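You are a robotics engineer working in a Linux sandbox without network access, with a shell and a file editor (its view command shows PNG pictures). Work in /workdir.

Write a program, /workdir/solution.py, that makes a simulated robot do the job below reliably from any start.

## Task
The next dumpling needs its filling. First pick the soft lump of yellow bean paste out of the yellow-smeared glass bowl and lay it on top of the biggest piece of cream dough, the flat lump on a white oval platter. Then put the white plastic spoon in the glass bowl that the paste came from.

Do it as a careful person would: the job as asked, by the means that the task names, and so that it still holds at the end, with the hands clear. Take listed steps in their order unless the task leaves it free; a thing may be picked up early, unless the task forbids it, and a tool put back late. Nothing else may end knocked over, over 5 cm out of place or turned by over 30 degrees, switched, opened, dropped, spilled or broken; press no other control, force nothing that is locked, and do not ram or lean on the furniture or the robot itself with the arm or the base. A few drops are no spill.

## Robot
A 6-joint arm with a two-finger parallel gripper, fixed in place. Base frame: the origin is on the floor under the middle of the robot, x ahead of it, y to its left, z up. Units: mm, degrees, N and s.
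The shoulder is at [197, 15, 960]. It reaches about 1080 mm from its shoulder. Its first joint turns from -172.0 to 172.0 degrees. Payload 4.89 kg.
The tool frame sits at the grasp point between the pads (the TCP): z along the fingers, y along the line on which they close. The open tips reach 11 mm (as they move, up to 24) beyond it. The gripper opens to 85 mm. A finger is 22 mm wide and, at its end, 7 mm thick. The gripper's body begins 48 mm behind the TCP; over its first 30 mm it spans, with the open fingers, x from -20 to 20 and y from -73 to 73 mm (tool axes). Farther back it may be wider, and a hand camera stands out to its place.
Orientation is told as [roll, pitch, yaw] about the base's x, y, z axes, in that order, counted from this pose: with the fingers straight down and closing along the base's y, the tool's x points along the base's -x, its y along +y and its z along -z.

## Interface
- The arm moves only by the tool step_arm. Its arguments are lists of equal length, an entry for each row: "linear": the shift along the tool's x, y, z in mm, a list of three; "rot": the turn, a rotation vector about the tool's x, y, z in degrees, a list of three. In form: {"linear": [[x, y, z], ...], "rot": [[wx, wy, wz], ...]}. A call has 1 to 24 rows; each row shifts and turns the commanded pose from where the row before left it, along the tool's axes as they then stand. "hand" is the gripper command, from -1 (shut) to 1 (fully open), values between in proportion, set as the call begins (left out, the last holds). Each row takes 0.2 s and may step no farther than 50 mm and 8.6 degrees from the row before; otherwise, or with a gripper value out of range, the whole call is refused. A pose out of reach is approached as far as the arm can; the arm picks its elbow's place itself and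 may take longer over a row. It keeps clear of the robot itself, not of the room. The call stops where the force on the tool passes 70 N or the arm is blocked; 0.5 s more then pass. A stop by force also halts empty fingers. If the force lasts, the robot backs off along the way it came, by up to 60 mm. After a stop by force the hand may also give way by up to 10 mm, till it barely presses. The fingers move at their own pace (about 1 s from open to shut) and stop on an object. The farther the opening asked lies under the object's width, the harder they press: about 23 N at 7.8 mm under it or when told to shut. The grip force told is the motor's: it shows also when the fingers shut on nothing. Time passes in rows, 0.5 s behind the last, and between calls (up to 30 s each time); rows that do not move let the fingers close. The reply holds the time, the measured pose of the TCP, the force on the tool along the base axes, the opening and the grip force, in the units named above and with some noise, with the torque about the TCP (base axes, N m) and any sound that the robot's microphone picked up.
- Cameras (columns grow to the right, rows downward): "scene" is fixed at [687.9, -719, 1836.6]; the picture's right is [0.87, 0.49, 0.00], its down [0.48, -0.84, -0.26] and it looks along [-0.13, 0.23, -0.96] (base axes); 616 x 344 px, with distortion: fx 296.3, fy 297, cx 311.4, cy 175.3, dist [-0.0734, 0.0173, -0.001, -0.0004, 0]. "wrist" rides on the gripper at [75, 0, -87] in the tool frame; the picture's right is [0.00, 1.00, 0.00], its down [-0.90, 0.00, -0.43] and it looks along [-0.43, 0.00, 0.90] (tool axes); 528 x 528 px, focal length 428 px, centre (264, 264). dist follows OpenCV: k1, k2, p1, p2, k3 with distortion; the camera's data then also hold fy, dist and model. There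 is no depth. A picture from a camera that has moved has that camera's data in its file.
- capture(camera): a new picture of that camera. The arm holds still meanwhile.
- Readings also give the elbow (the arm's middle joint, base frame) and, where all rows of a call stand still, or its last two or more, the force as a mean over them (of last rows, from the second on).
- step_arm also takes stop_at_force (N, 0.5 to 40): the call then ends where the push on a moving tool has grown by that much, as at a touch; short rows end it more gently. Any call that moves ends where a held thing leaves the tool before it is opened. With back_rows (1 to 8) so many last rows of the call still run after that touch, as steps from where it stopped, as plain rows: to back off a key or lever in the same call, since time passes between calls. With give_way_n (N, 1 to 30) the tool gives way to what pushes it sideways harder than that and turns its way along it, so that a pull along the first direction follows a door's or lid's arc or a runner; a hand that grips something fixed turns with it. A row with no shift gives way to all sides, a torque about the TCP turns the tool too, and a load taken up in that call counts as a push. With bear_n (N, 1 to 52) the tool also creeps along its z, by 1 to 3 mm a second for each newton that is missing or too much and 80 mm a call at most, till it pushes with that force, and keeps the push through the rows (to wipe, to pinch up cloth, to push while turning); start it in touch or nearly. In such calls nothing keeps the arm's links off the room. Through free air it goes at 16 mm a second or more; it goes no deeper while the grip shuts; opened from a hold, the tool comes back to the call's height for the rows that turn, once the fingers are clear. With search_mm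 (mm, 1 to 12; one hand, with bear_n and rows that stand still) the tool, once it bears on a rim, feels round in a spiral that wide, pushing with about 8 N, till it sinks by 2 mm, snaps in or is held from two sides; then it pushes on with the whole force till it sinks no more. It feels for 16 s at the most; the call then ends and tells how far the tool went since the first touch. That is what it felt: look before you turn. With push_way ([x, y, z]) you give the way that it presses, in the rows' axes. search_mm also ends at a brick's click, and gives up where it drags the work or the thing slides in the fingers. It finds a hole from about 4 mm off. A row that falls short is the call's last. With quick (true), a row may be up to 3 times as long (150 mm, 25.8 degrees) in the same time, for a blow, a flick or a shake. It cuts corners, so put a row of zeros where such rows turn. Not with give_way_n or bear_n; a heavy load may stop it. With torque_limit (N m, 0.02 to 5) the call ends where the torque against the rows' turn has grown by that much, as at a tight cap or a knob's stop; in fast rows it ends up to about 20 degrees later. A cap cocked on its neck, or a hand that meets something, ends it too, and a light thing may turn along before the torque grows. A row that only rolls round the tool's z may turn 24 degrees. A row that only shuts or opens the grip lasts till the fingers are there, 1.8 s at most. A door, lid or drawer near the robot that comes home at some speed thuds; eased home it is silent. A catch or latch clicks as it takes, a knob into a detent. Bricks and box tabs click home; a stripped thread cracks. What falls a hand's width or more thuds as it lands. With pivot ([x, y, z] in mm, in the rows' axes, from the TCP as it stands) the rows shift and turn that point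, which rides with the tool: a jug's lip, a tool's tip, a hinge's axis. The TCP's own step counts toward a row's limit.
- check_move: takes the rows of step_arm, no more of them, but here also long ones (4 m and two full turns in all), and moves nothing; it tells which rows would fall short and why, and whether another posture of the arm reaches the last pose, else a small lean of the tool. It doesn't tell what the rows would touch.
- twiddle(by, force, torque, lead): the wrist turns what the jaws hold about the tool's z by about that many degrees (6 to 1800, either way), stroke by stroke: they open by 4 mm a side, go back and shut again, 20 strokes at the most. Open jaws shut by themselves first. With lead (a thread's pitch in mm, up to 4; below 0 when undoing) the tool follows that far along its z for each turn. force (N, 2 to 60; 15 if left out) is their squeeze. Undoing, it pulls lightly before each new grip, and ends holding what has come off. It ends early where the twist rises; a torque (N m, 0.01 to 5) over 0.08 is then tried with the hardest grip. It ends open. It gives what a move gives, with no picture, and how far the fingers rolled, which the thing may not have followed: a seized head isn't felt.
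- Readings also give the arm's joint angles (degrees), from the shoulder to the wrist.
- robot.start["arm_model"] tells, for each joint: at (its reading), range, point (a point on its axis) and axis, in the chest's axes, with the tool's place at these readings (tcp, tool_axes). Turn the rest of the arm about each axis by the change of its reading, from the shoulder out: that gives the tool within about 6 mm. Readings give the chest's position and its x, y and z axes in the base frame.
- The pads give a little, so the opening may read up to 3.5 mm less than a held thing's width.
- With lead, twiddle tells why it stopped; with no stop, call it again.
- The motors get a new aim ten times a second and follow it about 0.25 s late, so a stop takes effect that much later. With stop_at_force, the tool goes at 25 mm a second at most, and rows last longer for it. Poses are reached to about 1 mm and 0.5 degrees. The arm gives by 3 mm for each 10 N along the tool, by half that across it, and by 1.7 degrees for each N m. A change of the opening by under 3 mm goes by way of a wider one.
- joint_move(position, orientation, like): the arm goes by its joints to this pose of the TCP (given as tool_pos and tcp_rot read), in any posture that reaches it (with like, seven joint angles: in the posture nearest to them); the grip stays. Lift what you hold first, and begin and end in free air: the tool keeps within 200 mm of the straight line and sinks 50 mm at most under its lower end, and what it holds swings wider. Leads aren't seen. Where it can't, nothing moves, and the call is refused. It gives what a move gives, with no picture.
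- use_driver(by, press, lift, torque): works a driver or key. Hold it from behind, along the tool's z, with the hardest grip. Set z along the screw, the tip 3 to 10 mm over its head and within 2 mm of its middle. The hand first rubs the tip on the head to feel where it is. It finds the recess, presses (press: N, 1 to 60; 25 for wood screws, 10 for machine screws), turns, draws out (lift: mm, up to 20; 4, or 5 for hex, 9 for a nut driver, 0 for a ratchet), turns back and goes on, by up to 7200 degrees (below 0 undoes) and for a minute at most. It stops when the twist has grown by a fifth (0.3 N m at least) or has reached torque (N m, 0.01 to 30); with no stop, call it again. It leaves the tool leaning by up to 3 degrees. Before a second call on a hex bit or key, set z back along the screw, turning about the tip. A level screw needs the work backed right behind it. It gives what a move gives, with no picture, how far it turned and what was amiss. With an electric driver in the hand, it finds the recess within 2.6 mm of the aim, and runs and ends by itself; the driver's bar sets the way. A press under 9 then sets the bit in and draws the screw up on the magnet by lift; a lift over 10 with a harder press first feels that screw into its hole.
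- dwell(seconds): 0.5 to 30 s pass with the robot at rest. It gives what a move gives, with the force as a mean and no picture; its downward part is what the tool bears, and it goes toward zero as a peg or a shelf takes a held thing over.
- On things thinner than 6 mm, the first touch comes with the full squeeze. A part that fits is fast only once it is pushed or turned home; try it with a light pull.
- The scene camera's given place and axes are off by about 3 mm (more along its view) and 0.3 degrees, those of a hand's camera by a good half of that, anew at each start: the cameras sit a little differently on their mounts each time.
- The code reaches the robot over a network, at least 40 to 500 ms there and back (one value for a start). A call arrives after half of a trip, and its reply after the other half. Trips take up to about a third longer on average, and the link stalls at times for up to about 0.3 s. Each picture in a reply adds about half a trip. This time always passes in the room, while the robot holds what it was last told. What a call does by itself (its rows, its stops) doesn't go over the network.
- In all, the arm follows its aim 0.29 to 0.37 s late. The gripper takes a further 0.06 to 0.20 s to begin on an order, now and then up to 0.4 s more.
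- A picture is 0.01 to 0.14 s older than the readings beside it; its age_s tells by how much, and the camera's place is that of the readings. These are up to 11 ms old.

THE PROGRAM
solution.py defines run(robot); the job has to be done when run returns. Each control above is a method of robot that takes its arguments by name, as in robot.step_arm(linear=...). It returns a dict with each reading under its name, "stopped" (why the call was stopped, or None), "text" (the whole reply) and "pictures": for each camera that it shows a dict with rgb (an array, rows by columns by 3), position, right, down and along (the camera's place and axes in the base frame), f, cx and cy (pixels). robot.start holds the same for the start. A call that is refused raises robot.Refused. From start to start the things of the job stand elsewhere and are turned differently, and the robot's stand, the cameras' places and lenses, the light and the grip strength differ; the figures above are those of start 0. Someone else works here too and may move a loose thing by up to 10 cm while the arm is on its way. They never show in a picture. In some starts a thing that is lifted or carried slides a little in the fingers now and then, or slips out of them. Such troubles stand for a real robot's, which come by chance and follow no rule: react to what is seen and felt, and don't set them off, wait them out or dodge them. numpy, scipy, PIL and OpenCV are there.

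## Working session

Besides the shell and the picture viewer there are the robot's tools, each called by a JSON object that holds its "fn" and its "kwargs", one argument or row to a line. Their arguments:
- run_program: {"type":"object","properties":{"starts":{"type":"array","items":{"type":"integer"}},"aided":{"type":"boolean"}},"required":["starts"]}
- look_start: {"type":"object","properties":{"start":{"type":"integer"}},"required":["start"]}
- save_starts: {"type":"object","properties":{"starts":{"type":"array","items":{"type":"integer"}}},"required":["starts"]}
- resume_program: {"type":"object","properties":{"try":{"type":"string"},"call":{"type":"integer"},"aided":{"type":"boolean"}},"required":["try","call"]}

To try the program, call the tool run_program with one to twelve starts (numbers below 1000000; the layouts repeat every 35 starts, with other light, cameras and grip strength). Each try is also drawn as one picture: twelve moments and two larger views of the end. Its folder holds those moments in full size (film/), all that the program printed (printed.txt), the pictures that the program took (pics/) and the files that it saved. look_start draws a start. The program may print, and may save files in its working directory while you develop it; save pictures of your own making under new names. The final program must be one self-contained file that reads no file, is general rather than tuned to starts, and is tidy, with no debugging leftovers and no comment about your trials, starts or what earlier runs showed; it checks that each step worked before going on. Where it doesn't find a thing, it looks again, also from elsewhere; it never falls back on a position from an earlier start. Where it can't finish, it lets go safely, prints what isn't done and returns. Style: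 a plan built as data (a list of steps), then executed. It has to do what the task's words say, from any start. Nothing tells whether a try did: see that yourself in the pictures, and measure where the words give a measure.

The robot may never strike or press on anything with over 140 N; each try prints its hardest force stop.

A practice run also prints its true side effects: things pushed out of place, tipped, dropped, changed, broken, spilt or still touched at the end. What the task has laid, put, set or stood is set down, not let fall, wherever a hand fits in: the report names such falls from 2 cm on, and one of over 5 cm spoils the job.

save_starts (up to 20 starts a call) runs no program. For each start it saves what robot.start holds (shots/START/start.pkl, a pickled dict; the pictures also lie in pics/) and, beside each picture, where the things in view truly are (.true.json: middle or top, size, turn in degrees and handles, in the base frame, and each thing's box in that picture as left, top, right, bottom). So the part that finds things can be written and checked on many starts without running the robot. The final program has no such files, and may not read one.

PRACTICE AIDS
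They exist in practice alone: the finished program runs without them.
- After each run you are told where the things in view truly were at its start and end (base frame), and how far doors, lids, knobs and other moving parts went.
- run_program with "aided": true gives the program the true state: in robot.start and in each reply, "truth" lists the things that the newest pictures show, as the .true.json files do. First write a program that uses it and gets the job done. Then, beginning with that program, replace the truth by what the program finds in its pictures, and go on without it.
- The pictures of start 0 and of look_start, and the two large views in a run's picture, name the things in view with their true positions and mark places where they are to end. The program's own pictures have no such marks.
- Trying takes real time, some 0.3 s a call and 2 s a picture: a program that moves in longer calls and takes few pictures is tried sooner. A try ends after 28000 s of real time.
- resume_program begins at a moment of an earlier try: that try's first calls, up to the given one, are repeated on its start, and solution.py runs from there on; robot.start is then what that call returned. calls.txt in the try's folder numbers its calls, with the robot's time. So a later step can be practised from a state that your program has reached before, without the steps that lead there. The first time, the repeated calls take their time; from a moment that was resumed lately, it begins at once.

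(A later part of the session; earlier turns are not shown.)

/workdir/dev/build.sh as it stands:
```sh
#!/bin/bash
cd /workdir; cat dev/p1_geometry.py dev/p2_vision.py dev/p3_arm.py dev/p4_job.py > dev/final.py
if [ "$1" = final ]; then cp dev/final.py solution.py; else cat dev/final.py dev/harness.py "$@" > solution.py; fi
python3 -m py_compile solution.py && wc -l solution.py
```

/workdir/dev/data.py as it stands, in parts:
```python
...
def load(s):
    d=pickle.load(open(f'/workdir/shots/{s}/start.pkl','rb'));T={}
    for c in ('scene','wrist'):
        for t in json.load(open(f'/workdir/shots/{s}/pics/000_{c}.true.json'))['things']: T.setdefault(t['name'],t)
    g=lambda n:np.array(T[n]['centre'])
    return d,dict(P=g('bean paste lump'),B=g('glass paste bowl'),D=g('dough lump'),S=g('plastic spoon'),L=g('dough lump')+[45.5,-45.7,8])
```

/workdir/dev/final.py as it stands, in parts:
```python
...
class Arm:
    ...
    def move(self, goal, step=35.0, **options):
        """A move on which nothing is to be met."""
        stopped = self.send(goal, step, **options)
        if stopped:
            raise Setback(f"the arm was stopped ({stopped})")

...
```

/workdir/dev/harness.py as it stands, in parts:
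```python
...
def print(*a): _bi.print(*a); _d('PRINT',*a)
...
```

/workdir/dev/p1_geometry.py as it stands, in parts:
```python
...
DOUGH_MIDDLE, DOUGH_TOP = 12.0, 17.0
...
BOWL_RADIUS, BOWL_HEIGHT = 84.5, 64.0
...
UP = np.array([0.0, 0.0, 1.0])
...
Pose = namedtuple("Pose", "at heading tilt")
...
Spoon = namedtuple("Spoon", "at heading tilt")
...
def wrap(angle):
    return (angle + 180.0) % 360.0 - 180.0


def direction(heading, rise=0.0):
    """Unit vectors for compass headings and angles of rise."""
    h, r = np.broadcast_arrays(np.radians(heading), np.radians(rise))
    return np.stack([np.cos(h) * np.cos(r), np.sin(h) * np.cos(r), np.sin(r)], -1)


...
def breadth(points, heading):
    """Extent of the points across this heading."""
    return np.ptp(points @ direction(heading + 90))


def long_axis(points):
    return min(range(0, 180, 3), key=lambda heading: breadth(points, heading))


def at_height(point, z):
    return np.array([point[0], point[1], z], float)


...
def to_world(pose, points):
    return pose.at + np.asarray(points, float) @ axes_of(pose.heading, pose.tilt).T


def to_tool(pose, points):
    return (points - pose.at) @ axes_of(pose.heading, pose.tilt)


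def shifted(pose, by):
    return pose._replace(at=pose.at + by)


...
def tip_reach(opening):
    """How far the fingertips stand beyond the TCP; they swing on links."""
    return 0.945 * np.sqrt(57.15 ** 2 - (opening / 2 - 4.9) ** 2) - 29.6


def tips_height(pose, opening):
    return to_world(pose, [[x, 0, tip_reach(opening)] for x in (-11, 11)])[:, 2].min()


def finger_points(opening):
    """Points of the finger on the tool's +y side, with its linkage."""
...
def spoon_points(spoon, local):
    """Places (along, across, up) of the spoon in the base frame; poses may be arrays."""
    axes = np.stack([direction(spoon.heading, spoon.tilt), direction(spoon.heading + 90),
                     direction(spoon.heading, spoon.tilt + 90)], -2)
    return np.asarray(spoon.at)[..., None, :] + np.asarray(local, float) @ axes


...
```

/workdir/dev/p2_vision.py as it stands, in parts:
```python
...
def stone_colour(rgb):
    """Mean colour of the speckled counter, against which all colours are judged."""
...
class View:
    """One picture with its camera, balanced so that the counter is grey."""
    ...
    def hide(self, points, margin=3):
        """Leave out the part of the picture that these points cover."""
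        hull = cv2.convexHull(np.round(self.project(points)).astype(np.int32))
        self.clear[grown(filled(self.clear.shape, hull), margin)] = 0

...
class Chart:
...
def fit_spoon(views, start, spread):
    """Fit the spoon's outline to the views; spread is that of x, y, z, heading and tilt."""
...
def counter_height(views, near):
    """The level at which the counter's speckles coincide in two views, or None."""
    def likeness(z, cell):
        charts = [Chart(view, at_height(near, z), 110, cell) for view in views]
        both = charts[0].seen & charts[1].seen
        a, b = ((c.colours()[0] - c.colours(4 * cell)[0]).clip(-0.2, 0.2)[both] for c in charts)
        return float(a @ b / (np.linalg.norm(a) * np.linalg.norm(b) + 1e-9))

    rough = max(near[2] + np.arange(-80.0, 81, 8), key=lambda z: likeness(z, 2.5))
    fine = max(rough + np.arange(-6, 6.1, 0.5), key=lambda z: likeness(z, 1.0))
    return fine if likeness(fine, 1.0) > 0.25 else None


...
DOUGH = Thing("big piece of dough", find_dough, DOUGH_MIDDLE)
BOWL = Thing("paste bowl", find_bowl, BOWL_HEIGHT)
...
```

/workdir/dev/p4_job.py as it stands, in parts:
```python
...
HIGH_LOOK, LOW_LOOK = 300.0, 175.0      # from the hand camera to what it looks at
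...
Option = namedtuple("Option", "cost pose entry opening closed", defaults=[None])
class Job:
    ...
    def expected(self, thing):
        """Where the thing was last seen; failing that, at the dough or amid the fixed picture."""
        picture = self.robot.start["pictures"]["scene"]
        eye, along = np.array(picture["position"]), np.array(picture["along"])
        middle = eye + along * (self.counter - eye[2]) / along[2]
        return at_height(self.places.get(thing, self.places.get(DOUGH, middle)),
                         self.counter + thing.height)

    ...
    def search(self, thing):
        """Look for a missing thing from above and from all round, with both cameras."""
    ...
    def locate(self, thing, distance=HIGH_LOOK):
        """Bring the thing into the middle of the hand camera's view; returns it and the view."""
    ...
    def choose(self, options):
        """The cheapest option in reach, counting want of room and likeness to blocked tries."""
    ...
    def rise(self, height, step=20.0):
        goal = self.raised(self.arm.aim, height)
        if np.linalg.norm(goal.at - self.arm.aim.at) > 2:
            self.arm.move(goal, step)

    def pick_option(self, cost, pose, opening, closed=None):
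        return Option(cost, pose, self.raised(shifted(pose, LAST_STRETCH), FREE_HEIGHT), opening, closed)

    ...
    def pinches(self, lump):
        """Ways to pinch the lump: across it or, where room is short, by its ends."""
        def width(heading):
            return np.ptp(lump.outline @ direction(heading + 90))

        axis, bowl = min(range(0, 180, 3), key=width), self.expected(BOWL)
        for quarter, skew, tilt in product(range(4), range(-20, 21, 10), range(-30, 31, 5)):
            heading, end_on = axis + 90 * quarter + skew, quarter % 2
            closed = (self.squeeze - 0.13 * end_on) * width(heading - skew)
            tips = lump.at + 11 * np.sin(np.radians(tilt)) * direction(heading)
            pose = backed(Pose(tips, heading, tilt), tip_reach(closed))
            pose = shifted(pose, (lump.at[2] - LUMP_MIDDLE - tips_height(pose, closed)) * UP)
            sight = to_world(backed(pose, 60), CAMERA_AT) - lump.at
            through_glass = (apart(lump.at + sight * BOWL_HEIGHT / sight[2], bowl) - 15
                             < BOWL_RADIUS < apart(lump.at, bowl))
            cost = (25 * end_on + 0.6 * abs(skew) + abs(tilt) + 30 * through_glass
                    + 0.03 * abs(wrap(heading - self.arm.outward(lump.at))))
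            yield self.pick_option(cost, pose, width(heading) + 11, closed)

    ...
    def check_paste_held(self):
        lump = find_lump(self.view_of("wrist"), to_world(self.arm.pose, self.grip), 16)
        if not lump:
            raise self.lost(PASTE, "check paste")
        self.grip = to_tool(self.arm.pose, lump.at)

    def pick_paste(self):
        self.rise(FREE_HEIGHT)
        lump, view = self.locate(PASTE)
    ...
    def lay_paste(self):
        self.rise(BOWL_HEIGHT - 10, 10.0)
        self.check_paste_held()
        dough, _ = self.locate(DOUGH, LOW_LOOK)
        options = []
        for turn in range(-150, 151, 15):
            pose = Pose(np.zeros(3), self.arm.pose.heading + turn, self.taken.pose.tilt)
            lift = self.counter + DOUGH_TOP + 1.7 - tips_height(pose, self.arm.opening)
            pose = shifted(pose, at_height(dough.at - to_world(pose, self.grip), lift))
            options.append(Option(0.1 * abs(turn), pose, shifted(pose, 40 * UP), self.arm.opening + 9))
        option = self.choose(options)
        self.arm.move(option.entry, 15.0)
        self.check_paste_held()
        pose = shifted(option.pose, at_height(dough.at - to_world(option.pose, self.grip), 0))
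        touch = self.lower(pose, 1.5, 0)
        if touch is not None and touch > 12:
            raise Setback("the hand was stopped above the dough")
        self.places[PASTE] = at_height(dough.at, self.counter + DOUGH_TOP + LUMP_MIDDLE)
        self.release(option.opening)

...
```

```bash
cd /workdir; python3 - <<'EOF'
p='dev/p4_job.py'; s=open(p).read()
old=s[s.index('        def width(heading):'):s.index('            tips = lump.at + 11')]
new='''        axis, bowl = long_axis(lump.outline), self.expected(BOWL)
        for quarter, skew, tilt in product(range(4), range(-20, 21, 10), range(-30, 31, 5)):
            heading, end_on = axis + 90 * quarter + skew, quarter % 2
            closed = (self.squeeze - 0.13 * end_on) * breadth(lump.outline, heading - skew)
'''
s=s.replace(old,new)
s=s.replace("yield self.pick_option(cost, pose, width(heading) + 11, closed)","yield self.pick_option(cost, pose, breadth(lump.outline, heading) + 11, closed)")
s=s.replace("""        self.grip = to_tool(self.arm.pose, lump.at)

""","""        self.grip = to_tool(self.arm.pose, lump.at)
        return lump

""")
old=s[s.index('        self.rise(BOWL_HEIGHT - 10, 10.0)'):s.index('        option = self.choose(options)\n        self.arm.move(option.entry, 15.0)\n        self.check_paste_held()')]
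new='''        self.rise(BOWL_HEIGHT - 10, 10.0)
        lump, heading = self.check_paste_held(), self.arm.pose.heading
        dough, _ = self.locate(DOUGH, LOW_LOOK)
        axis, options = long_axis(dough.outline), []
        for turn in range(-180, 180, 10):
            pose = Pose(np.zeros(3), heading + turn, self.taken.pose.tilt)
            lift = self.counter + DOUGH_TOP + 1.7 - tips_height(pose, self.arm.opening)
            pose = shifted(pose, at_height(dough.at - to_world(pose, self.grip), lift))
            cost = (breadth(lump.outline, axis - turn)
                    + 0.08 * abs(wrap(pose.heading - self.arm.pose.heading)))
            options.append(Option(cost, pose, shifted(pose, 40 * UP), self.arm.opening + 9))
'''
s=s.replace(old,new)
open(p,'w').write(s)
EOF
dev/build.sh
```

```text
1043 solution.py
```

{"fn": "run_program", "kwargs": {
  "starts": [6,9,13,15,17,21,22,23],
  "aided": true
}}

```text
start 6: the program ran to its end; ended at 119 s after 58 calls; force stops 0; side effects: none; picture: runs/026_start6/film.png
truly, at the start (base frame, mm): bean paste lump middle [671.0, -560.0, 805.0]; dough lump middle [677.0, -277.0, 810.0]; plastic spoon middle [788.0, -298.0, 823.0], turned -174.0 degrees; glass paste bowl middle [541.0, -689.0, 832.0], turned -142.0 degrees; dinner plate middle [297.0, -820.0, 812.0], turned -135.0 degrees; tongs middle [135.0, -962.0, 815.0], turned -43.0 degrees
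truly, at the end (base frame, mm): bean paste lump middle [674.0, -276.0, 821.0]; dough lump middle [677.0, -277.0, 810.0]; plastic spoon middle [548.0, -699.0, 831.0], turned 126.0 degrees; glass paste bowl middle [541.0, -690.0, 832.0], turned -142.0 degrees; dough piece middle [706.0, -280.0, 811.0]; dough piece middle [714.0, -298.0, 811.0]; oval platter middle [723.0, -323.0, 818.0], turned -150.0 degrees; untied leaf parcel middle [771.0, -380.0, 810.0]; untied leaf parcel middle [739.0, -410.0, 811.0]; rice bowl middle [978.0, -452.0, 826.0], turned -135.0 degrees; glass oil bowl middle [921.0, -579.0, 832.0], turned -135.0 degrees
truly, parts that move: top island drawer unit drawer slides from 0 (shut) to 475 (open) mm: 0 at the start, 0 to 0 on the way, 0 at the end
Done: the paste lies on the dough and the spoon in the paste bowl.

start 9: the program ran to its end; ended at 114 s after 58 calls; force stops 0; side effects: none; picture: runs/026_start9/film.png
truly, at the start (base frame, mm): bean paste lump middle [741.0, -560.0, 805.0]; dough lump middle [748.0, -277.0, 810.0]; plastic spoon middle [859.0, -298.0, 823.0], turned -174.0 degrees; glass paste bowl middle [658.0, -753.0, 832.0], turned -56.0 degrees; leaf shred middle [582.0, -459.0, 801.0]
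truly, at the end (base frame, mm): bean paste lump middle [746.0, -276.0, 821.0]; dough lump middle [748.0, -277.0, 810.0]; plastic spoon middle [670.0, -763.0, 832.0], turned 129.0 degrees; glass paste bowl middle [659.0, -754.0, 832.0], turned -56.0 degrees; dough piece middle [776.0, -280.0, 811.0]; dough piece middle [784.0, -298.0, 811.0]; oval platter middle [793.0, -323.0, 818.0], turned -151.0 degrees; untied leaf parcel middle [842.0, -380.0, 810.0]; untied leaf parcel middle [810.0, -410.0, 811.0]; rice bowl middle [1049.0, -452.0, 826.0], turned -135.0 degrees; glass oil bowl middle [992.0, -579.0, 832.0], turned -135.0 degrees
truly, parts that move: top island drawer unit drawer slides from 0 (shut) to 475 (open) mm: 0 at the start, 0 to 0 on the way, 0 at the end
Done: the paste lies on the dough and the spoon in the paste bowl.

start 13: the program ran to its end; ended at 119 s after 58 calls; force stops 0; side effects: none; picture: runs/026_start13/film.png
truly, at the start (base frame, mm): bean paste lump middle [706.0, -524.0, 805.0]; dough lump middle [712.0, -242.0, 810.0]; plastic spoon middle [824.0, -263.0, 823.0], turned -174.0 degrees; glass paste bowl middle [532.0, -643.0, 832.0], turned 143.0 degrees; leaf shred middle [547.0, -424.0, 801.0]; leaf shred middle [553.0, -433.0, 801.0]
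truly, at the end (base frame, mm): bean paste lump middle [710.0, -242.0, 821.0]; dough lump middle [712.0, -242.0, 810.0]; plastic spoon middle [542.0, -656.0, 832.0], turned 126.0 degrees; glass paste bowl middle [532.0, -644.0, 832.0], turned 143.0 degrees; dough piece middle [741.0, -245.0, 811.0]; dough piece middle [749.0, -263.0, 811.0]; oval platter middle [758.0, -287.0, 818.0], turned -150.0 degrees; untied leaf parcel middle [806.0, -345.0, 810.0]; untied leaf parcel middle [775.0, -374.0, 811.0]; rice bowl middle [1013.0, -417.0, 826.0], turned -135.0 degrees; tied leaf parcel middle [1054.0, -150.0, 810.0]; tied leaf parcel middle [1064.0, -182.0, 813.0]; leaf tie middle [1083.0, -225.0, 817.0]; glass oil bowl middle [956.0, -544.0, 832.0], turned -135.0 degrees; tied leaf parcel middle [1091.0, -153.0, 810.0]
truly, parts that move: top island drawer unit drawer slides from 0 (shut) to 475 (open) mm: 0 at the start, 0 to 0 on the way, 0 at the end; second island drawer unit drawer slides from 0 (shut) to 475 (open) mm: 0 at the start, 0 to 0 on the way, 0 at the end; third island drawer unit drawer slides from 0 (shut) to 475 (open) mm: 0 at the start, 0 to 0 on the way, 0 at the end
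Done: the paste lies on the dough and the spoon in the paste bowl.

start 15: the program ran to its end; ended at 142 s after 60 calls; force stops 0; side effects: none; picture: runs/026_start15/film.png
truly, at the start (base frame, mm): bean paste lump middle [741.0, -489.0, 805.0]; dough lump middle [748.0, -207.0, 810.0]; plastic spoon middle [859.0, -227.0, 823.0], turned -174.0 degrees; glass paste bowl middle [677.0, -602.0, 832.0], turned 70.0 degrees; dinner plate middle [368.0, -749.0, 812.0], turned -135.0 degrees; tongs middle [205.0, -891.0, 815.0], turned -43.0 degrees; leaf shred middle [583.0, -388.0, 801.0]; leaf shred middle [588.0, -397.0, 801.0]
truly, at the end (base frame, mm): bean paste lump middle [744.0, -206.0, 821.0]; dough lump middle [748.0, -207.0, 810.0]; plastic spoon middle [682.0, -608.0, 831.0], turned 136.0 degrees; glass paste bowl middle [677.0, -601.0, 832.0], turned 70.0 degrees; dough piece middle [776.0, -209.0, 811.0]; dough piece middle [784.0, -228.0, 811.0]; oval platter middle [793.0, -252.0, 818.0], turned -150.0 degrees; untied leaf parcel middle [842.0, -309.0, 810.0]; untied leaf parcel middle [810.0, -339.0, 811.0]; rice bowl middle [1049.0, -381.0, 826.0], turned -135.0 degrees; glass oil bowl middle [992.0, -508.0, 832.0], turned -135.0 degrees
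Done: the paste lies on the dough and the spoon in the paste bowl.

start 17: the program ran to its end; ended at 134 s after 58 calls; force stops 0; side effects: none; picture: runs/026_start17/film.png
truly, at the start (base frame, mm): bean paste lump middle [706.0, -524.0, 805.0]; dough lump middle [712.0, -242.0, 810.0]; plastic spoon middle [824.0, -263.0, 823.0], turned -174.0 degrees; glass paste bowl middle [579.0, -632.0, 832.0], turned 179.0 degrees; dinner plate middle [332.0, -785.0, 812.0], turned -135.0 degrees; leaf shred middle [547.0, -424.0, 801.0]; leaf shred middle [553.0, -433.0, 801.0]; tongs middle [170.0, -927.0, 815.0], turned -43.0 degrees
truly, at the end (base frame, mm): bean paste lump middle [710.0, -241.0, 821.0]; dough lump middle [712.0, -242.0, 810.0]; plastic spoon middle [587.0, -642.0, 831.0], turned 130.0 degrees; glass paste bowl middle [579.0, -632.0, 832.0], turned 179.0 degrees; dough piece middle [741.0, -245.0, 811.0]; dough piece middle [749.0, -263.0, 811.0]; oval platter middle [758.0, -287.0, 818.0], turned -151.0 degrees; untied leaf parcel middle [806.0, -345.0, 810.0]; untied leaf parcel middle [775.0, -374.0, 811.0]; rice bowl middle [1013.0, -417.0, 826.0], turned -135.0 degrees; tied leaf parcel middle [1054.0, -150.0, 810.0]; tied leaf parcel middle [1064.0, -182.0, 813.0]; leaf tie middle [1083.0, -225.0, 817.0]; glass oil bowl middle [956.0, -544.0, 832.0], turned -135.0 degrees; tied leaf parcel middle [1091.0, -153.0, 810.0]
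Done: the paste lies on the dough and the spoon in the paste bowl.

start 21: the program ran to its end; ended at 121 s after 58 calls; force stops 0; side effects: none; picture: runs/026_start21/film.png
truly, at the start (base frame, mm): bean paste lump middle [741.0, -489.0, 805.0]; dough lump middle [748.0, -207.0, 810.0]; plastic spoon middle [859.0, -228.0, 823.0], turned -174.0 degrees; glass paste bowl middle [693.0, -711.0, 832.0], turned -86.0 degrees; dough piece middle [776.0, -209.0, 811.0]; dough piece middle [784.0, -228.0, 811.0]; oval platter middle [793.0, -252.0, 818.0], turned -151.0 degrees
truly, at the end (base frame, mm): bean paste lump middle [744.0, -206.0, 821.0]; dough lump middle [748.0, -207.0, 810.0]; plastic spoon middle [701.0, -721.0, 832.0], turned 132.0 degrees; glass paste bowl middle [693.0, -711.0, 832.0], turned -86.0 degrees; dough piece middle [776.0, -209.0, 811.0]; dough piece middle [784.0, -228.0, 811.0]; oval platter middle [793.0, -252.0, 818.0], turned -151.0 degrees; untied leaf parcel middle [842.0, -310.0, 810.0]; untied leaf parcel middle [810.0, -339.0, 811.0]; rice bowl middle [1049.0, -381.0, 826.0], turned -135.0 degrees; tied leaf parcel middle [1089.0, -115.0, 810.0]; tied leaf parcel middle [1099.0, -147.0, 813.0]; leaf tie middle [1119.0, -190.0, 817.0]; glass oil bowl middle [992.0, -509.0, 832.0], turned -135.0 degrees
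truly, parts that move: top island drawer unit drawer slides from 0 (shut) to 475 (open) mm: 0 at the start, 0 to 0 on the way, 0 at the end
Done: the paste lies on the dough and the spoon in the paste bowl.

start 22: the program ran to its end; ended at 117 s after 58 calls; force stops 0; side effects: none; picture: runs/026_start22/film.png
truly, at the start (base frame, mm): bean paste lump middle [741.0, -489.0, 805.0]; dough lump middle [748.0, -207.0, 810.0]; plastic spoon middle [859.0, -227.0, 823.0], turned -174.0 degrees; glass paste bowl middle [613.0, -648.0, 832.0], turned 48.0 degrees; leaf shred middle [583.0, -388.0, 801.0]; leaf shred middle [588.0, -397.0, 801.0]; dough piece middle [776.0, -209.0, 811.0]; dough piece middle [784.0, -228.0, 811.0]; oval platter middle [793.0, -252.0, 818.0], turned -150.0 degrees
truly, at the end (base frame, mm): bean paste lump middle [746.0, -206.0, 821.0]; dough lump middle [748.0, -206.0, 810.0]; plastic spoon middle [622.0, -658.0, 831.0], turned 131.0 degrees; glass paste bowl middle [614.0, -649.0, 832.0], turned 48.0 degrees; dough piece middle [777.0, -209.0, 811.0]; dough piece middle [784.0, -227.0, 811.0]; oval platter middle [793.0, -252.0, 818.0], turned -151.0 degrees; untied leaf parcel middle [842.0, -309.0, 810.0]; untied leaf parcel middle [810.0, -339.0, 811.0]; rice bowl middle [1049.0, -381.0, 826.0], turned -135.0 degrees; tied leaf parcel middle [1089.0, -115.0, 810.0]; tied leaf parcel middle [1099.0, -147.0, 813.0]; leaf tie middle [1119.0, -189.0, 817.0]; glass oil bowl middle [992.0, -508.0, 832.0], turned -135.0 degrees
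truly, parts that move: top island drawer unit drawer slides from 0 (shut) to 475 (open) mm: 0 at the start, 0 to 0 on the way, 0 at the end
Done: the paste lies on the dough and the spoon in the paste bowl.

start 23: the program ran to its end; ended at 113 s after 58 calls; force stops 0; side effects: none; picture: runs/026_start23/film.png
truly, at the start (base frame, mm): bean paste lump middle [741.0, -560.0, 805.0]; dough lump middle [748.0, -277.0, 810.0]; plastic spoon middle [859.0, -298.0, 823.0], turned -174.0 degrees; glass paste bowl middle [645.0, -693.0, 832.0], turned -107.0 degrees; dough piece middle [776.0, -280.0, 811.0]; dough piece middle [784.0, -298.0, 811.0]; oval platter middle [793.0, -323.0, 818.0], turned -150.0 degrees; untied leaf parcel middle [842.0, -380.0, 810.0]; untied leaf parcel middle [810.0, -410.0, 811.0]
truly, at the end (base frame, mm): bean paste lump middle [744.0, -277.0, 821.0]; dough lump middle [748.0, -277.0, 810.0]; plastic spoon middle [654.0, -702.0, 831.0], turned 131.0 degrees; glass paste bowl middle [646.0, -694.0, 832.0], turned -107.0 degrees; dough piece middle [776.0, -280.0, 811.0]; dough piece middle [784.0, -298.0, 811.0]; oval platter middle [793.0, -323.0, 818.0], turned -150.0 degrees; untied leaf parcel middle [842.0, -380.0, 810.0]; untied leaf parcel middle [810.0, -410.0, 811.0]; rice bowl middle [1049.0, -452.0, 826.0], turned -135.0 degrees; tied leaf parcel middle [1089.0, -185.0, 810.0]; tied leaf parcel middle [1099.0, -218.0, 813.0]; leaf tie middle [1119.0, -260.0, 817.0]; glass oil bowl middle [992.0, -579.0, 832.0], turned -135.0 degrees
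truly, parts that move: top island drawer unit drawer slides from 0 (shut) to 475 (open) mm: 0 at the start, 0 to 0 on the way, 0 at the end
Done: the paste lies on the dough and the spoon in the paste bowl.
```

View /workdir/runs/026_start15/film.png

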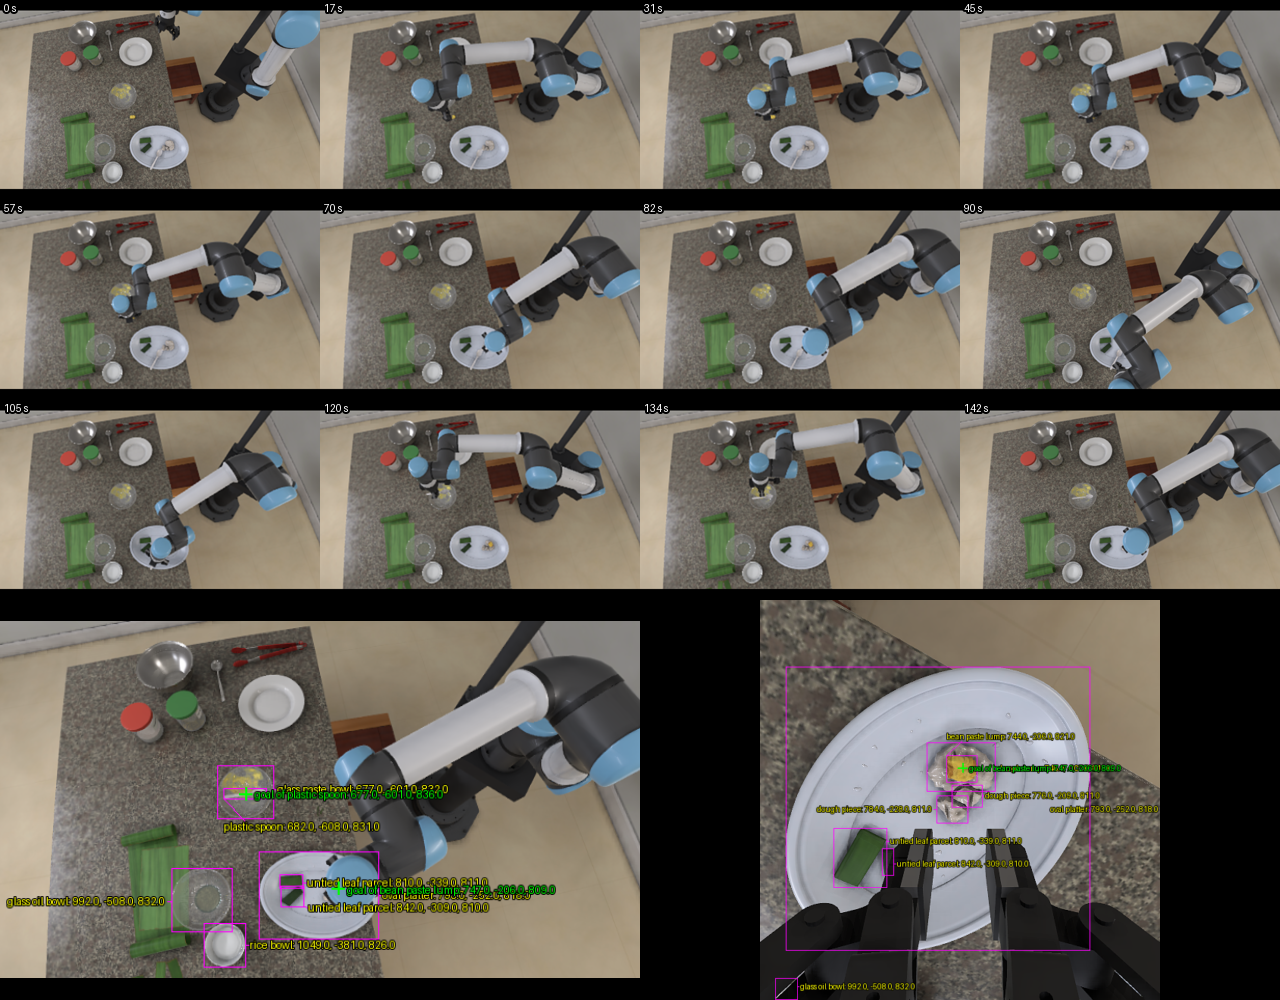

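```bash
cd /workdir; cat > dev/stats.py <<'EOF'
import pickle,sys,glob,re
exec(open('/workdir/dev/p1_geometry.py').read())
np.set_printoptions(legacy='1.25',precision=1,suppress=True,linewidth=200)
for r in sorted(glob.glob('/workdir/runs/'+sys.argv[1]+'_start*')):
    L=pickle.load(open(r+'/log.pkl','rb')); out=[]
    for l in L:
        P=Pose(np.array(l['p']),l['rpy'][2],-l['rpy'][1])
        if l['tag']=='put_spoon' and l['cam']=='wrist' and 'plastic spoon' in l['truth']: out.append('S%s w%.1f'%(to_tool(P,np.array(l['truth']['plastic spoon']['centre']))[::2],l['width']))
    Q=[to_tool(Pose(np.array(l['p']),l['rpy'][2],-l['rpy'][1]),np.array(l['truth']['bean paste lump']['centre']))[2] for l in L if l['tag']=='lay_paste' and 'bean paste lump' in l['truth']]
    t=open(r+'/debug.txt').read()
    low=[None if x=='None' else round(float(x),1) for x in re.findall(r'lower (\S+)\n',t)]
    sc=re.findall(r'fit_spoon .*, ([\d.-]+)\)\n',t)
    print(r.split('/')[-1],'lumpz',np.array(Q),' '.join(out),'touch',low,'fit',' '.join(sc))
EOF
python3 dev/stats.py "02[456]"
```

```text
024_start4 lumpz [20.1 20.3 20.8] S[ 6.3 22.3] w9.8 touch [-0.6, None, 3.0, 2.7] fit 0.88 0.95 0.94 0.93 0.8 0.92
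025_start1 lumpz [20.6 20.5 20. ] S[ 6.5 20.8] w10.1 touch [1.8, None, 3.2, 4.0] fit 0.92 0.94 0.94 0.94 0.84 0.9
025_start10 lumpz [23.2 23.3 23.1] S[ 7.7 20.8] w9.5 touch [0.1, None, 2.3, 1.8] fit 0.91 0.94 0.94 0.92 0.72 0.9
025_start11 lumpz [19.  19.2 19.1] S[-0.3 17.3] w11.0 touch [-1.4, None, -4.9, 6.5] fit 0.91 0.94 0.92 0.91 0.65 0.66
025_start14 lumpz [19.7 20.2 20. ] S[ 5.  19.9] w10.4 touch [3.2, None, 4.6, -0.3] fit 0.89 0.95 0.94 0.94 0.85 0.89
025_start2 lumpz [20.7 21.  21.5] S[12.5 20.7] w9.5 touch [4.9, None, 7.2, 0.7] fit 0.86 0.95 0.93 0.93 0.72 0.86
025_start20 lumpz [22.9 22.3 22.7] S[ 9.9 21.5] w9.7 touch [-2.1, None, 1.1, 5.4] fit 0.89 0.96 0.95 0.95 0.8 0.95
025_start24 lumpz [18.9 19.7 19.3] S[16.5 23.2] w8.7 touch [2.3, None, 6.2, -1.7] fit 0.92 0.95 0.94 0.93 0.69 0.84
025_start44 lumpz [20.7 20.2 20.3] S[ 2.8 18.9] w10.2 touch [-1.4, None, -0.1, 4.0] fit 0.86 0.95 0.92 0.93 0.58 0.88
025_start45 lumpz [23.3 23.1 24.1] S[10.5 22.4] w9.1 touch [0.5, None, 4.0, 1.8] fit 0.92 0.94 0.93 0.92 0.74 0.88
025_start5 lumpz [20.9 21.4 21.1] S[11.5 20.6] w9.2 touch [1.8, None, 0.4, 3.7] fit 0.88 0.96 0.94 0.94 0.78 0.88
025_start8 lumpz [19.8 19.9 19.2] S[ 6.2 22. ] w10.1 touch [0.7, None, 4.1, 3.4] fit 0.91 0.95 0.94 0.93 0.71 0.84
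026_start13 lumpz [20.1 20.2 19.8] S[10.2 20.7] w9.5 touch [1.6, None, 3.2, 1.4] fit 0.88 0.95 0.92 0.94 0.6 0.85
026_start15 lumpz [20.6 20.  20. ] S[ 2.7 20.1] w10.5 touch [-0.8, None, 0.5, 5.1] fit 0.88 0.94 0.92 0.94 0.49 0.9
026_start17 lumpz [20.7 20.3 19.8] S[ 8.7 19.9] w9.7 touch [2.1, None, 3.2, 2.4] fit 0.86 0.91 0.91 0.92 0.61 0.88
026_start21 lumpz [20.  20.5 20.5] S[ 7.8 18.9] w10.0 touch [0.4, None, 1.2, 1.6] fit 0.86 0.96 0.94 0.94 0.52 0.87
026_start22 lumpz [20.  20.3 20.5] S[ 5.5 22.2] w9.9 touch [1.8, None, 4.2, 3.9] fit 0.82 0.94 0.93 0.94 0.62 0.9
026_start23 lumpz [20.1 20.5 20.6] S[ 4.7 21.3] w10.3 touch [-1.5, None, -0.6, 6.5] fit 0.86 0.95 0.93 0.92 0.56 0.9
026_start6 lumpz [20.5 20.4 20.4] S[ 3.7 20. ] w10.5 touch [0.8, None, 1.5, 2.3] fit 0.88 0.94 0.93 0.93 0.66 0.92
026_start9 lumpz [20.2 20.6 20.7] S[ 7.  19.3] w10.2 touch [3.2, None, 3.9, 1.9] fit 0.86 0.95 0.92 0.92 0.53 0.85
```

```bash
cd /workdir; cat > /tmp/t10.py <<'EOF'
import re,glob,ast,sys
exec(open('dev/p1_geometry.py').read())
np.set_printoptions(legacy='1.25',precision=1,suppress=True,linewidth=200)
for f in sorted(glob.glob('runs/'+sys.argv[1]+'_*/debug.txt')):
    sp=None;done=False;fits=[]
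    lines=open(f).read().split('\n')
    for i,l in enumerate(lines):
        m=re.search(r'TRUE plastic spoon (\[.*?\]) (\S+) (\S+)',l)
        if m and sp is None: sp=np.array(ast.literal_eval(m[1])); yaw=float(m[2])
        m=re.search(r'fit_spoon \((\d), \(array\((\[.*?\])\), (\S+), (\S+)\)',l)
        if m: fits.append((np.array(ast.literal_eval(m[2])),float(m[4])))
        if 'pick_spoon/lower' in l and 'stop_at_force\': 2.5' in l and not done:
            m=re.search(r'\} (\[.*?\]) (\[.*?\]) w ([\d.]+)',l); p=np.array(ast.literal_eval(m[1])); r=ast.literal_eval(m[2]); w=float(m[3])
            P=Pose(p,r[2],-r[1]); c=to_world(P,[[0,0,tip_reach(w)]])-sp
            d=direction(yaw+180)
            print(f[5:-10],'tilt',P.tilt,[(round(x@d,1),round(x[2]+sp[2],1)) for x in c],'stereo',fits[-2][0]-sp,fits[-2][1],'hover',fits[-1][0]-sp,fits[-1][1]); done=True
EOF
python3 /tmp/t10.py "02[456]"
```

```text
024_start4 tilt 13.1 [(7.6, 821.6)] stereo [ 4.1 -1.1  3.1] 13.0 hover [4.4 1.1 2.9] 13.6
025_start1 tilt 12.7 [(6.8, 820.0)] stereo [ 2.3 -4.4  0.5] 12.8 hover [ 3.9 -2.4  1.2] 13.5
025_start10 tilt 12.3 [(4.0, 818.8)] stereo [-0.8 -0.8  0.7] 12.4 hover [ 0.6 -0.7  0.8] 12.9
025_start11 tilt 26.8 [(3.6, 815.4)] stereo [-2.  -0.4  5.4] 12.8 hover [-2.3 -0.9  3.8] 13.1
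025_start14 tilt 13.1 [(5.4, 819.1)] stereo [ 0.3 -2.6 -1.2] 13.1 hover [ 2.2 -2.3 -1.3] 13.7
025_start2 tilt 19.8 [(11.0, 821.2)] stereo [ 2.2 -0.5 -1.9] 13.7 hover [ 4.5  0.5 -2. ] 14.1
025_start20 tilt 13.5 [(5.9, 820.9)] stereo [1.9 0.3 4. ] 13.5 hover [1.5 1.5 4.1] 14.1
025_start24 tilt 12.8 [(8.7, 821.2)] stereo [ 3.2 -1.9 -0.7] 12.9 hover [ 4.8 -0.4 -0.6] 13.4
025_start44 tilt 19.0 [(4.6, 818.4)] stereo [0.4 0.1 3. ] 13.0 hover [0.6 0.2 2.6] 13.8
025_start45 tilt 13.6 [(8.1, 820.3)] stereo [ 2.  -3.   0.9] 13.4 hover [ 4.1 -1.7  0.7] 13.6
025_start5 tilt 14.5 [(4.5, 818.9)] stereo [1.6 1.3 2.9] 12.6 hover [0.8 2.3 2.8] 13.1
025_start8 tilt 13.7 [(6.9, 820.4)] stereo [ 1.6 -0.6  0.8] 13.5 hover [2.9 0.7 0.6] 13.8
026_start13 tilt 13.6 [(5.7, 820.2)] stereo [ 1.7 -1.   1.7] 13.5 hover [ 2.8 -0.1  1.3] 14.3
026_start15 tilt 13.7 [(4.3, 818.4)] stereo [ 0.2 -1.   2.9] 13.6 hover [ 0.7 -0.5  2.3] 14.2
026_start17 tilt 12.5 [(5.4, 819.8)] stereo [ 1.7 -0.3  0.8] 12.5 hover [2.4 0.1 0.9] 13.6
026_start21 tilt 18.1 [(5.4, 818.7)] stereo [-0.7  0.9  2.1] 14.2 hover [0.7 1.2 1.5] 14.2
026_start22 tilt 12.4 [(7.2, 821.1)] stereo [ 1.5 -2.3  1.3] 12.4 hover [ 2.2 -1.   1.2] 13.3
026_start23 tilt 13.1 [(5.7, 819.4)] stereo [ 2.2 -1.4  4.6] 12.9 hover [ 2.4 -0.9  4.3] 13.2
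026_start6 tilt 12.4 [(4.3, 818.7)] stereo [-0.2 -0.9  1.6] 12.2 hover [ 1.  -0.4  1.6] 12.8
026_start9 tilt 19.5 [(7.9, 820.4)] stereo [ 0.9 -0.7  0.8] 13.7 hover [2.9 0.4 0.6] 13.5
```

```bash
cd /workdir; cat > /tmp/t11.py <<'EOF'
import sys,time,pickle,glob; sys.path.insert(0,'/workdir/dev')
exec(open('/workdir/dev/p1_geometry.py').read()+open('/workdir/dev/p2_vision.py').read())
np.set_printoptions(legacy='1.25',precision=1,suppress=True,linewidth=200)
S=[]
for r in sorted(glob.glob('/workdir/runs/02[456]_start*')):
    log=pickle.load(open(r+'/log.pkl','rb')); stone=stone_colour(log[0]['pic']['rgb'])
    l=[l for l in log if l['tag']=='put_spoon'][0]
    v=View(l['pic'],stone);P=Pose(np.array(l['p']),l['rpy'][2],-l['rpy'][1])
    for s in (1,-1): v.hide(to_world(P,finger_points(l['width'])*[1,s,1]))
    t=l['truth']['plastic spoon']; S.append((v,P,Spoon(np.array(t['centre']),wrap(t['yaw']+180),t['tilt'])))
for spread in eval(sys.argv[1]):
  for slide,rot,dz in ((0,0,0),(10,0,0),(-10,0,0),(0,20,0),(0,-20,0),(8,-15,4),(0,-35,0)):
    E=[];Sc=[]
    for v,P,T in S:
        g=Spoon(T.at+slide*direction(T.heading,T.tilt)+(2+dz)*UP,P.heading,T.tilt+rot)
        f,sc=fit_spoon([v],g,spread); Sc.append(sc)
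        # errors of the two ends
        e=spoon_points(f,[[-55,0,0],[60,0,0]])-spoon_points(T,[[-55,0,0],[60,0,0]])
        E.append([e[0]@direction(T.heading),e[0,2],e[1,2],f.tilt-T.tilt])
    E=np.array(E); print(spread,(slide,rot,dz),'mean',E.mean(0),'sd',E.std(0),'score %.2f %.2f'%(min(Sc),np.median(Sc)))
EOF
python3 /tmp/t11.py "[(6,6,3,1,2),(6,6,3,1,8),(7,7,4,1.5,14)]"
```

```text
(6, 6, 3, 1, 2) (0, 0, 0) mean [ 0.1  4.7  0.5 -2.1] sd [2.  3.2 5.2 3.3] score 0.41 0.71
(6, 6, 3, 1, 2) (10, 0, 0) mean [ 0.6  4.9  1.  -2. ] sd [1.8 4.2 4.5 3.1] score 0.51 0.70
(6, 6, 3, 1, 2) (-10, 0, 0) mean [ 0.5  3.8 -0.8 -2.3] sd [1.7 3.5 5.6 3.6] score 0.45 0.70
(6, 6, 3, 1, 2) (0, 20, 0) mean [ 1.8 -9.5 23.3 17.1] sd [3.6 5.2 4.5 2.2] score 0.37 0.53
(6, 6, 3, 1, 2) (0, -20, 0) mean [ -1.3  16.5 -21.7 -19.2] sd [4.9 4.  3.3 2.3] score 0.39 0.64
(6, 6, 3, 1, 2) (8, -15, 4) mean [ -0.5  15.9  -9.8 -12.9] sd [2.3 4.6 6.7 2.5] score 0.49 0.69
(6, 6, 3, 1, 2) (0, -35, 0) mean [  1.1  29.3 -36.9 -34. ] sd [3.7 5.  4.  2.6] score 0.41 0.64
(6, 6, 3, 1, 8) (0, 0, 0) mean [ 0.3  7.2 -3.7 -5.4] sd [2.6 5.6 7.6 6.4] score 0.54 0.72
(6, 6, 3, 1, 8) (10, 0, 0) mean [ 0.9  6.2 -0.7 -3.4] sd [2.4 8.3 6.1 6.3] score 0.37 0.71
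(6, 6, 3, 1, 8) (-10, 0, 0) mean [-1.3  8.9 -5.9 -7.4] sd [6.1 6.6 9.2 7.7] score 0.46 0.72
(6, 6, 3, 1, 8) (0, 20, 0) mean [1.2 0.4 5.4 2.7] sd [2.6 8.1 9.6 9. ] score 0.41 0.68
(6, 6, 3, 1, 8) (0, -20, 0) mean [  0.2  17.  -19.4 -18.6] sd [ 4.2 10.7 16.2 13.8] score 0.49 0.68
(6, 6, 3, 1, 8) (8, -15, 4) mean [ 0.4  8.3 -2.  -5.2] sd [1.8 5.6 7.  5.7] score 0.56 0.72
(6, 6, 3, 1, 8) (0, -35, 0) mean [  0.1  22.9 -26.7 -25.6] sd [ 6.6 11.5 13.1 12.8] score 0.54 0.63
(7, 7, 4, 1.5, 14) (0, 0, 0) mean [-0.2  9.7 -6.4 -8.1] sd [ 2.9  7.  11.2  8.9] score 0.51 0.71
(7, 7, 4, 1.5, 14) (10, 0, 0) mean [ 0.7  7.5 -3.4 -5.4] sd [1.9 7.7 7.6 6.5] score 0.46 0.72
(7, 7, 4, 1.5, 14) (-10, 0, 0) mean [-0.9 10.6 -9.  -9.9] sd [ 6.2  8.8 13.5 11.2] score 0.50 0.73
(7, 7, 4, 1.5, 14) (0, 20, 0) mean [ 1.4  3.8 -0.3 -1.7] sd [ 3.1  8.9 11.4 11.3] score 0.42 0.71
(7, 7, 4, 1.5, 14) (0, -20, 0) mean [ -0.7  16.4 -18.  -17.6] sd [ 6.4 11.3 17.5 14.8] score 0.51 0.68
(7, 7, 4, 1.5, 14) (8, -15, 4) mean [  0.7  12.7  -8.3 -10.6] sd [ 2.1 11.2 14.2 12.2] score 0.60 0.72
(7, 7, 4, 1.5, 14) (0, -35, 0) mean [  0.3  20.2 -22.  -21.7] sd [ 6.5 13.4 17.3 15.7] score 0.54 0.68
```

```bash
cd /workdir; cat > /tmp/t12.py <<'EOF'
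import sys,time,pickle,glob; sys.path.insert(0,'/workdir/dev')
exec(open('/workdir/dev/p1_geometry.py').read()+open('/workdir/dev/p2_vision.py').read().replace("return fine if likeness(fine, 1.0) > 0.25 else None","return float(fine),round(likeness(fine,1.0),2),round(likeness(rough,2.5),2)"))
out=[]
for r in sorted(glob.glob('/workdir/runs/02[456]_start*')):
    log=pickle.load(open(r+'/log.pkl','rb')); stone=stone_colour(log[0]['pic']['rgb'])
    V=[]
    for l in [l for l in log if l['tag']=='survey' and l['cam']=='wrist'][-2:]:
        v=View(l['pic'],stone);P=Pose(np.array(l['p']),l['rpy'][2],-l['rpy'][1])
        for s in (1,-1): v.hide(to_world(P,finger_points(l['width'])*[1,s,1]))
        V.append(v)
    out.append(counter_height(V,at_height(l['truth']['bean paste lump']['centre'],800)))
print(out)
EOF
python3 /tmp/t12.py
```

```text
[(800.0, 0.89, 0.86), (799.0, 0.81, 0.77), (798.0, 0.72, 0.7), (802.5, 0.88, 0.8), (796.5, 0.74, 0.68), (795.5, 0.89, 0.78), (802.0, 0.76, 0.68), (797.5, 0.77, 0.71), (801.5, 0.9, 0.82), (798.0, 0.75, 0.69), (798.5, 0.8, 0.76), (798.0, 0.78, 0.73), (798.5, 0.88, 0.84), (798.5, 0.81, 0.78), (798.5, 0.84, 0.8), (799.0, 0.9, 0.86), (801.0, 0.88, 0.84), (801.5, 0.85, 0.78), (799.0, 0.87, 0.83), (798.0, 0.89, 0.84)]
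```

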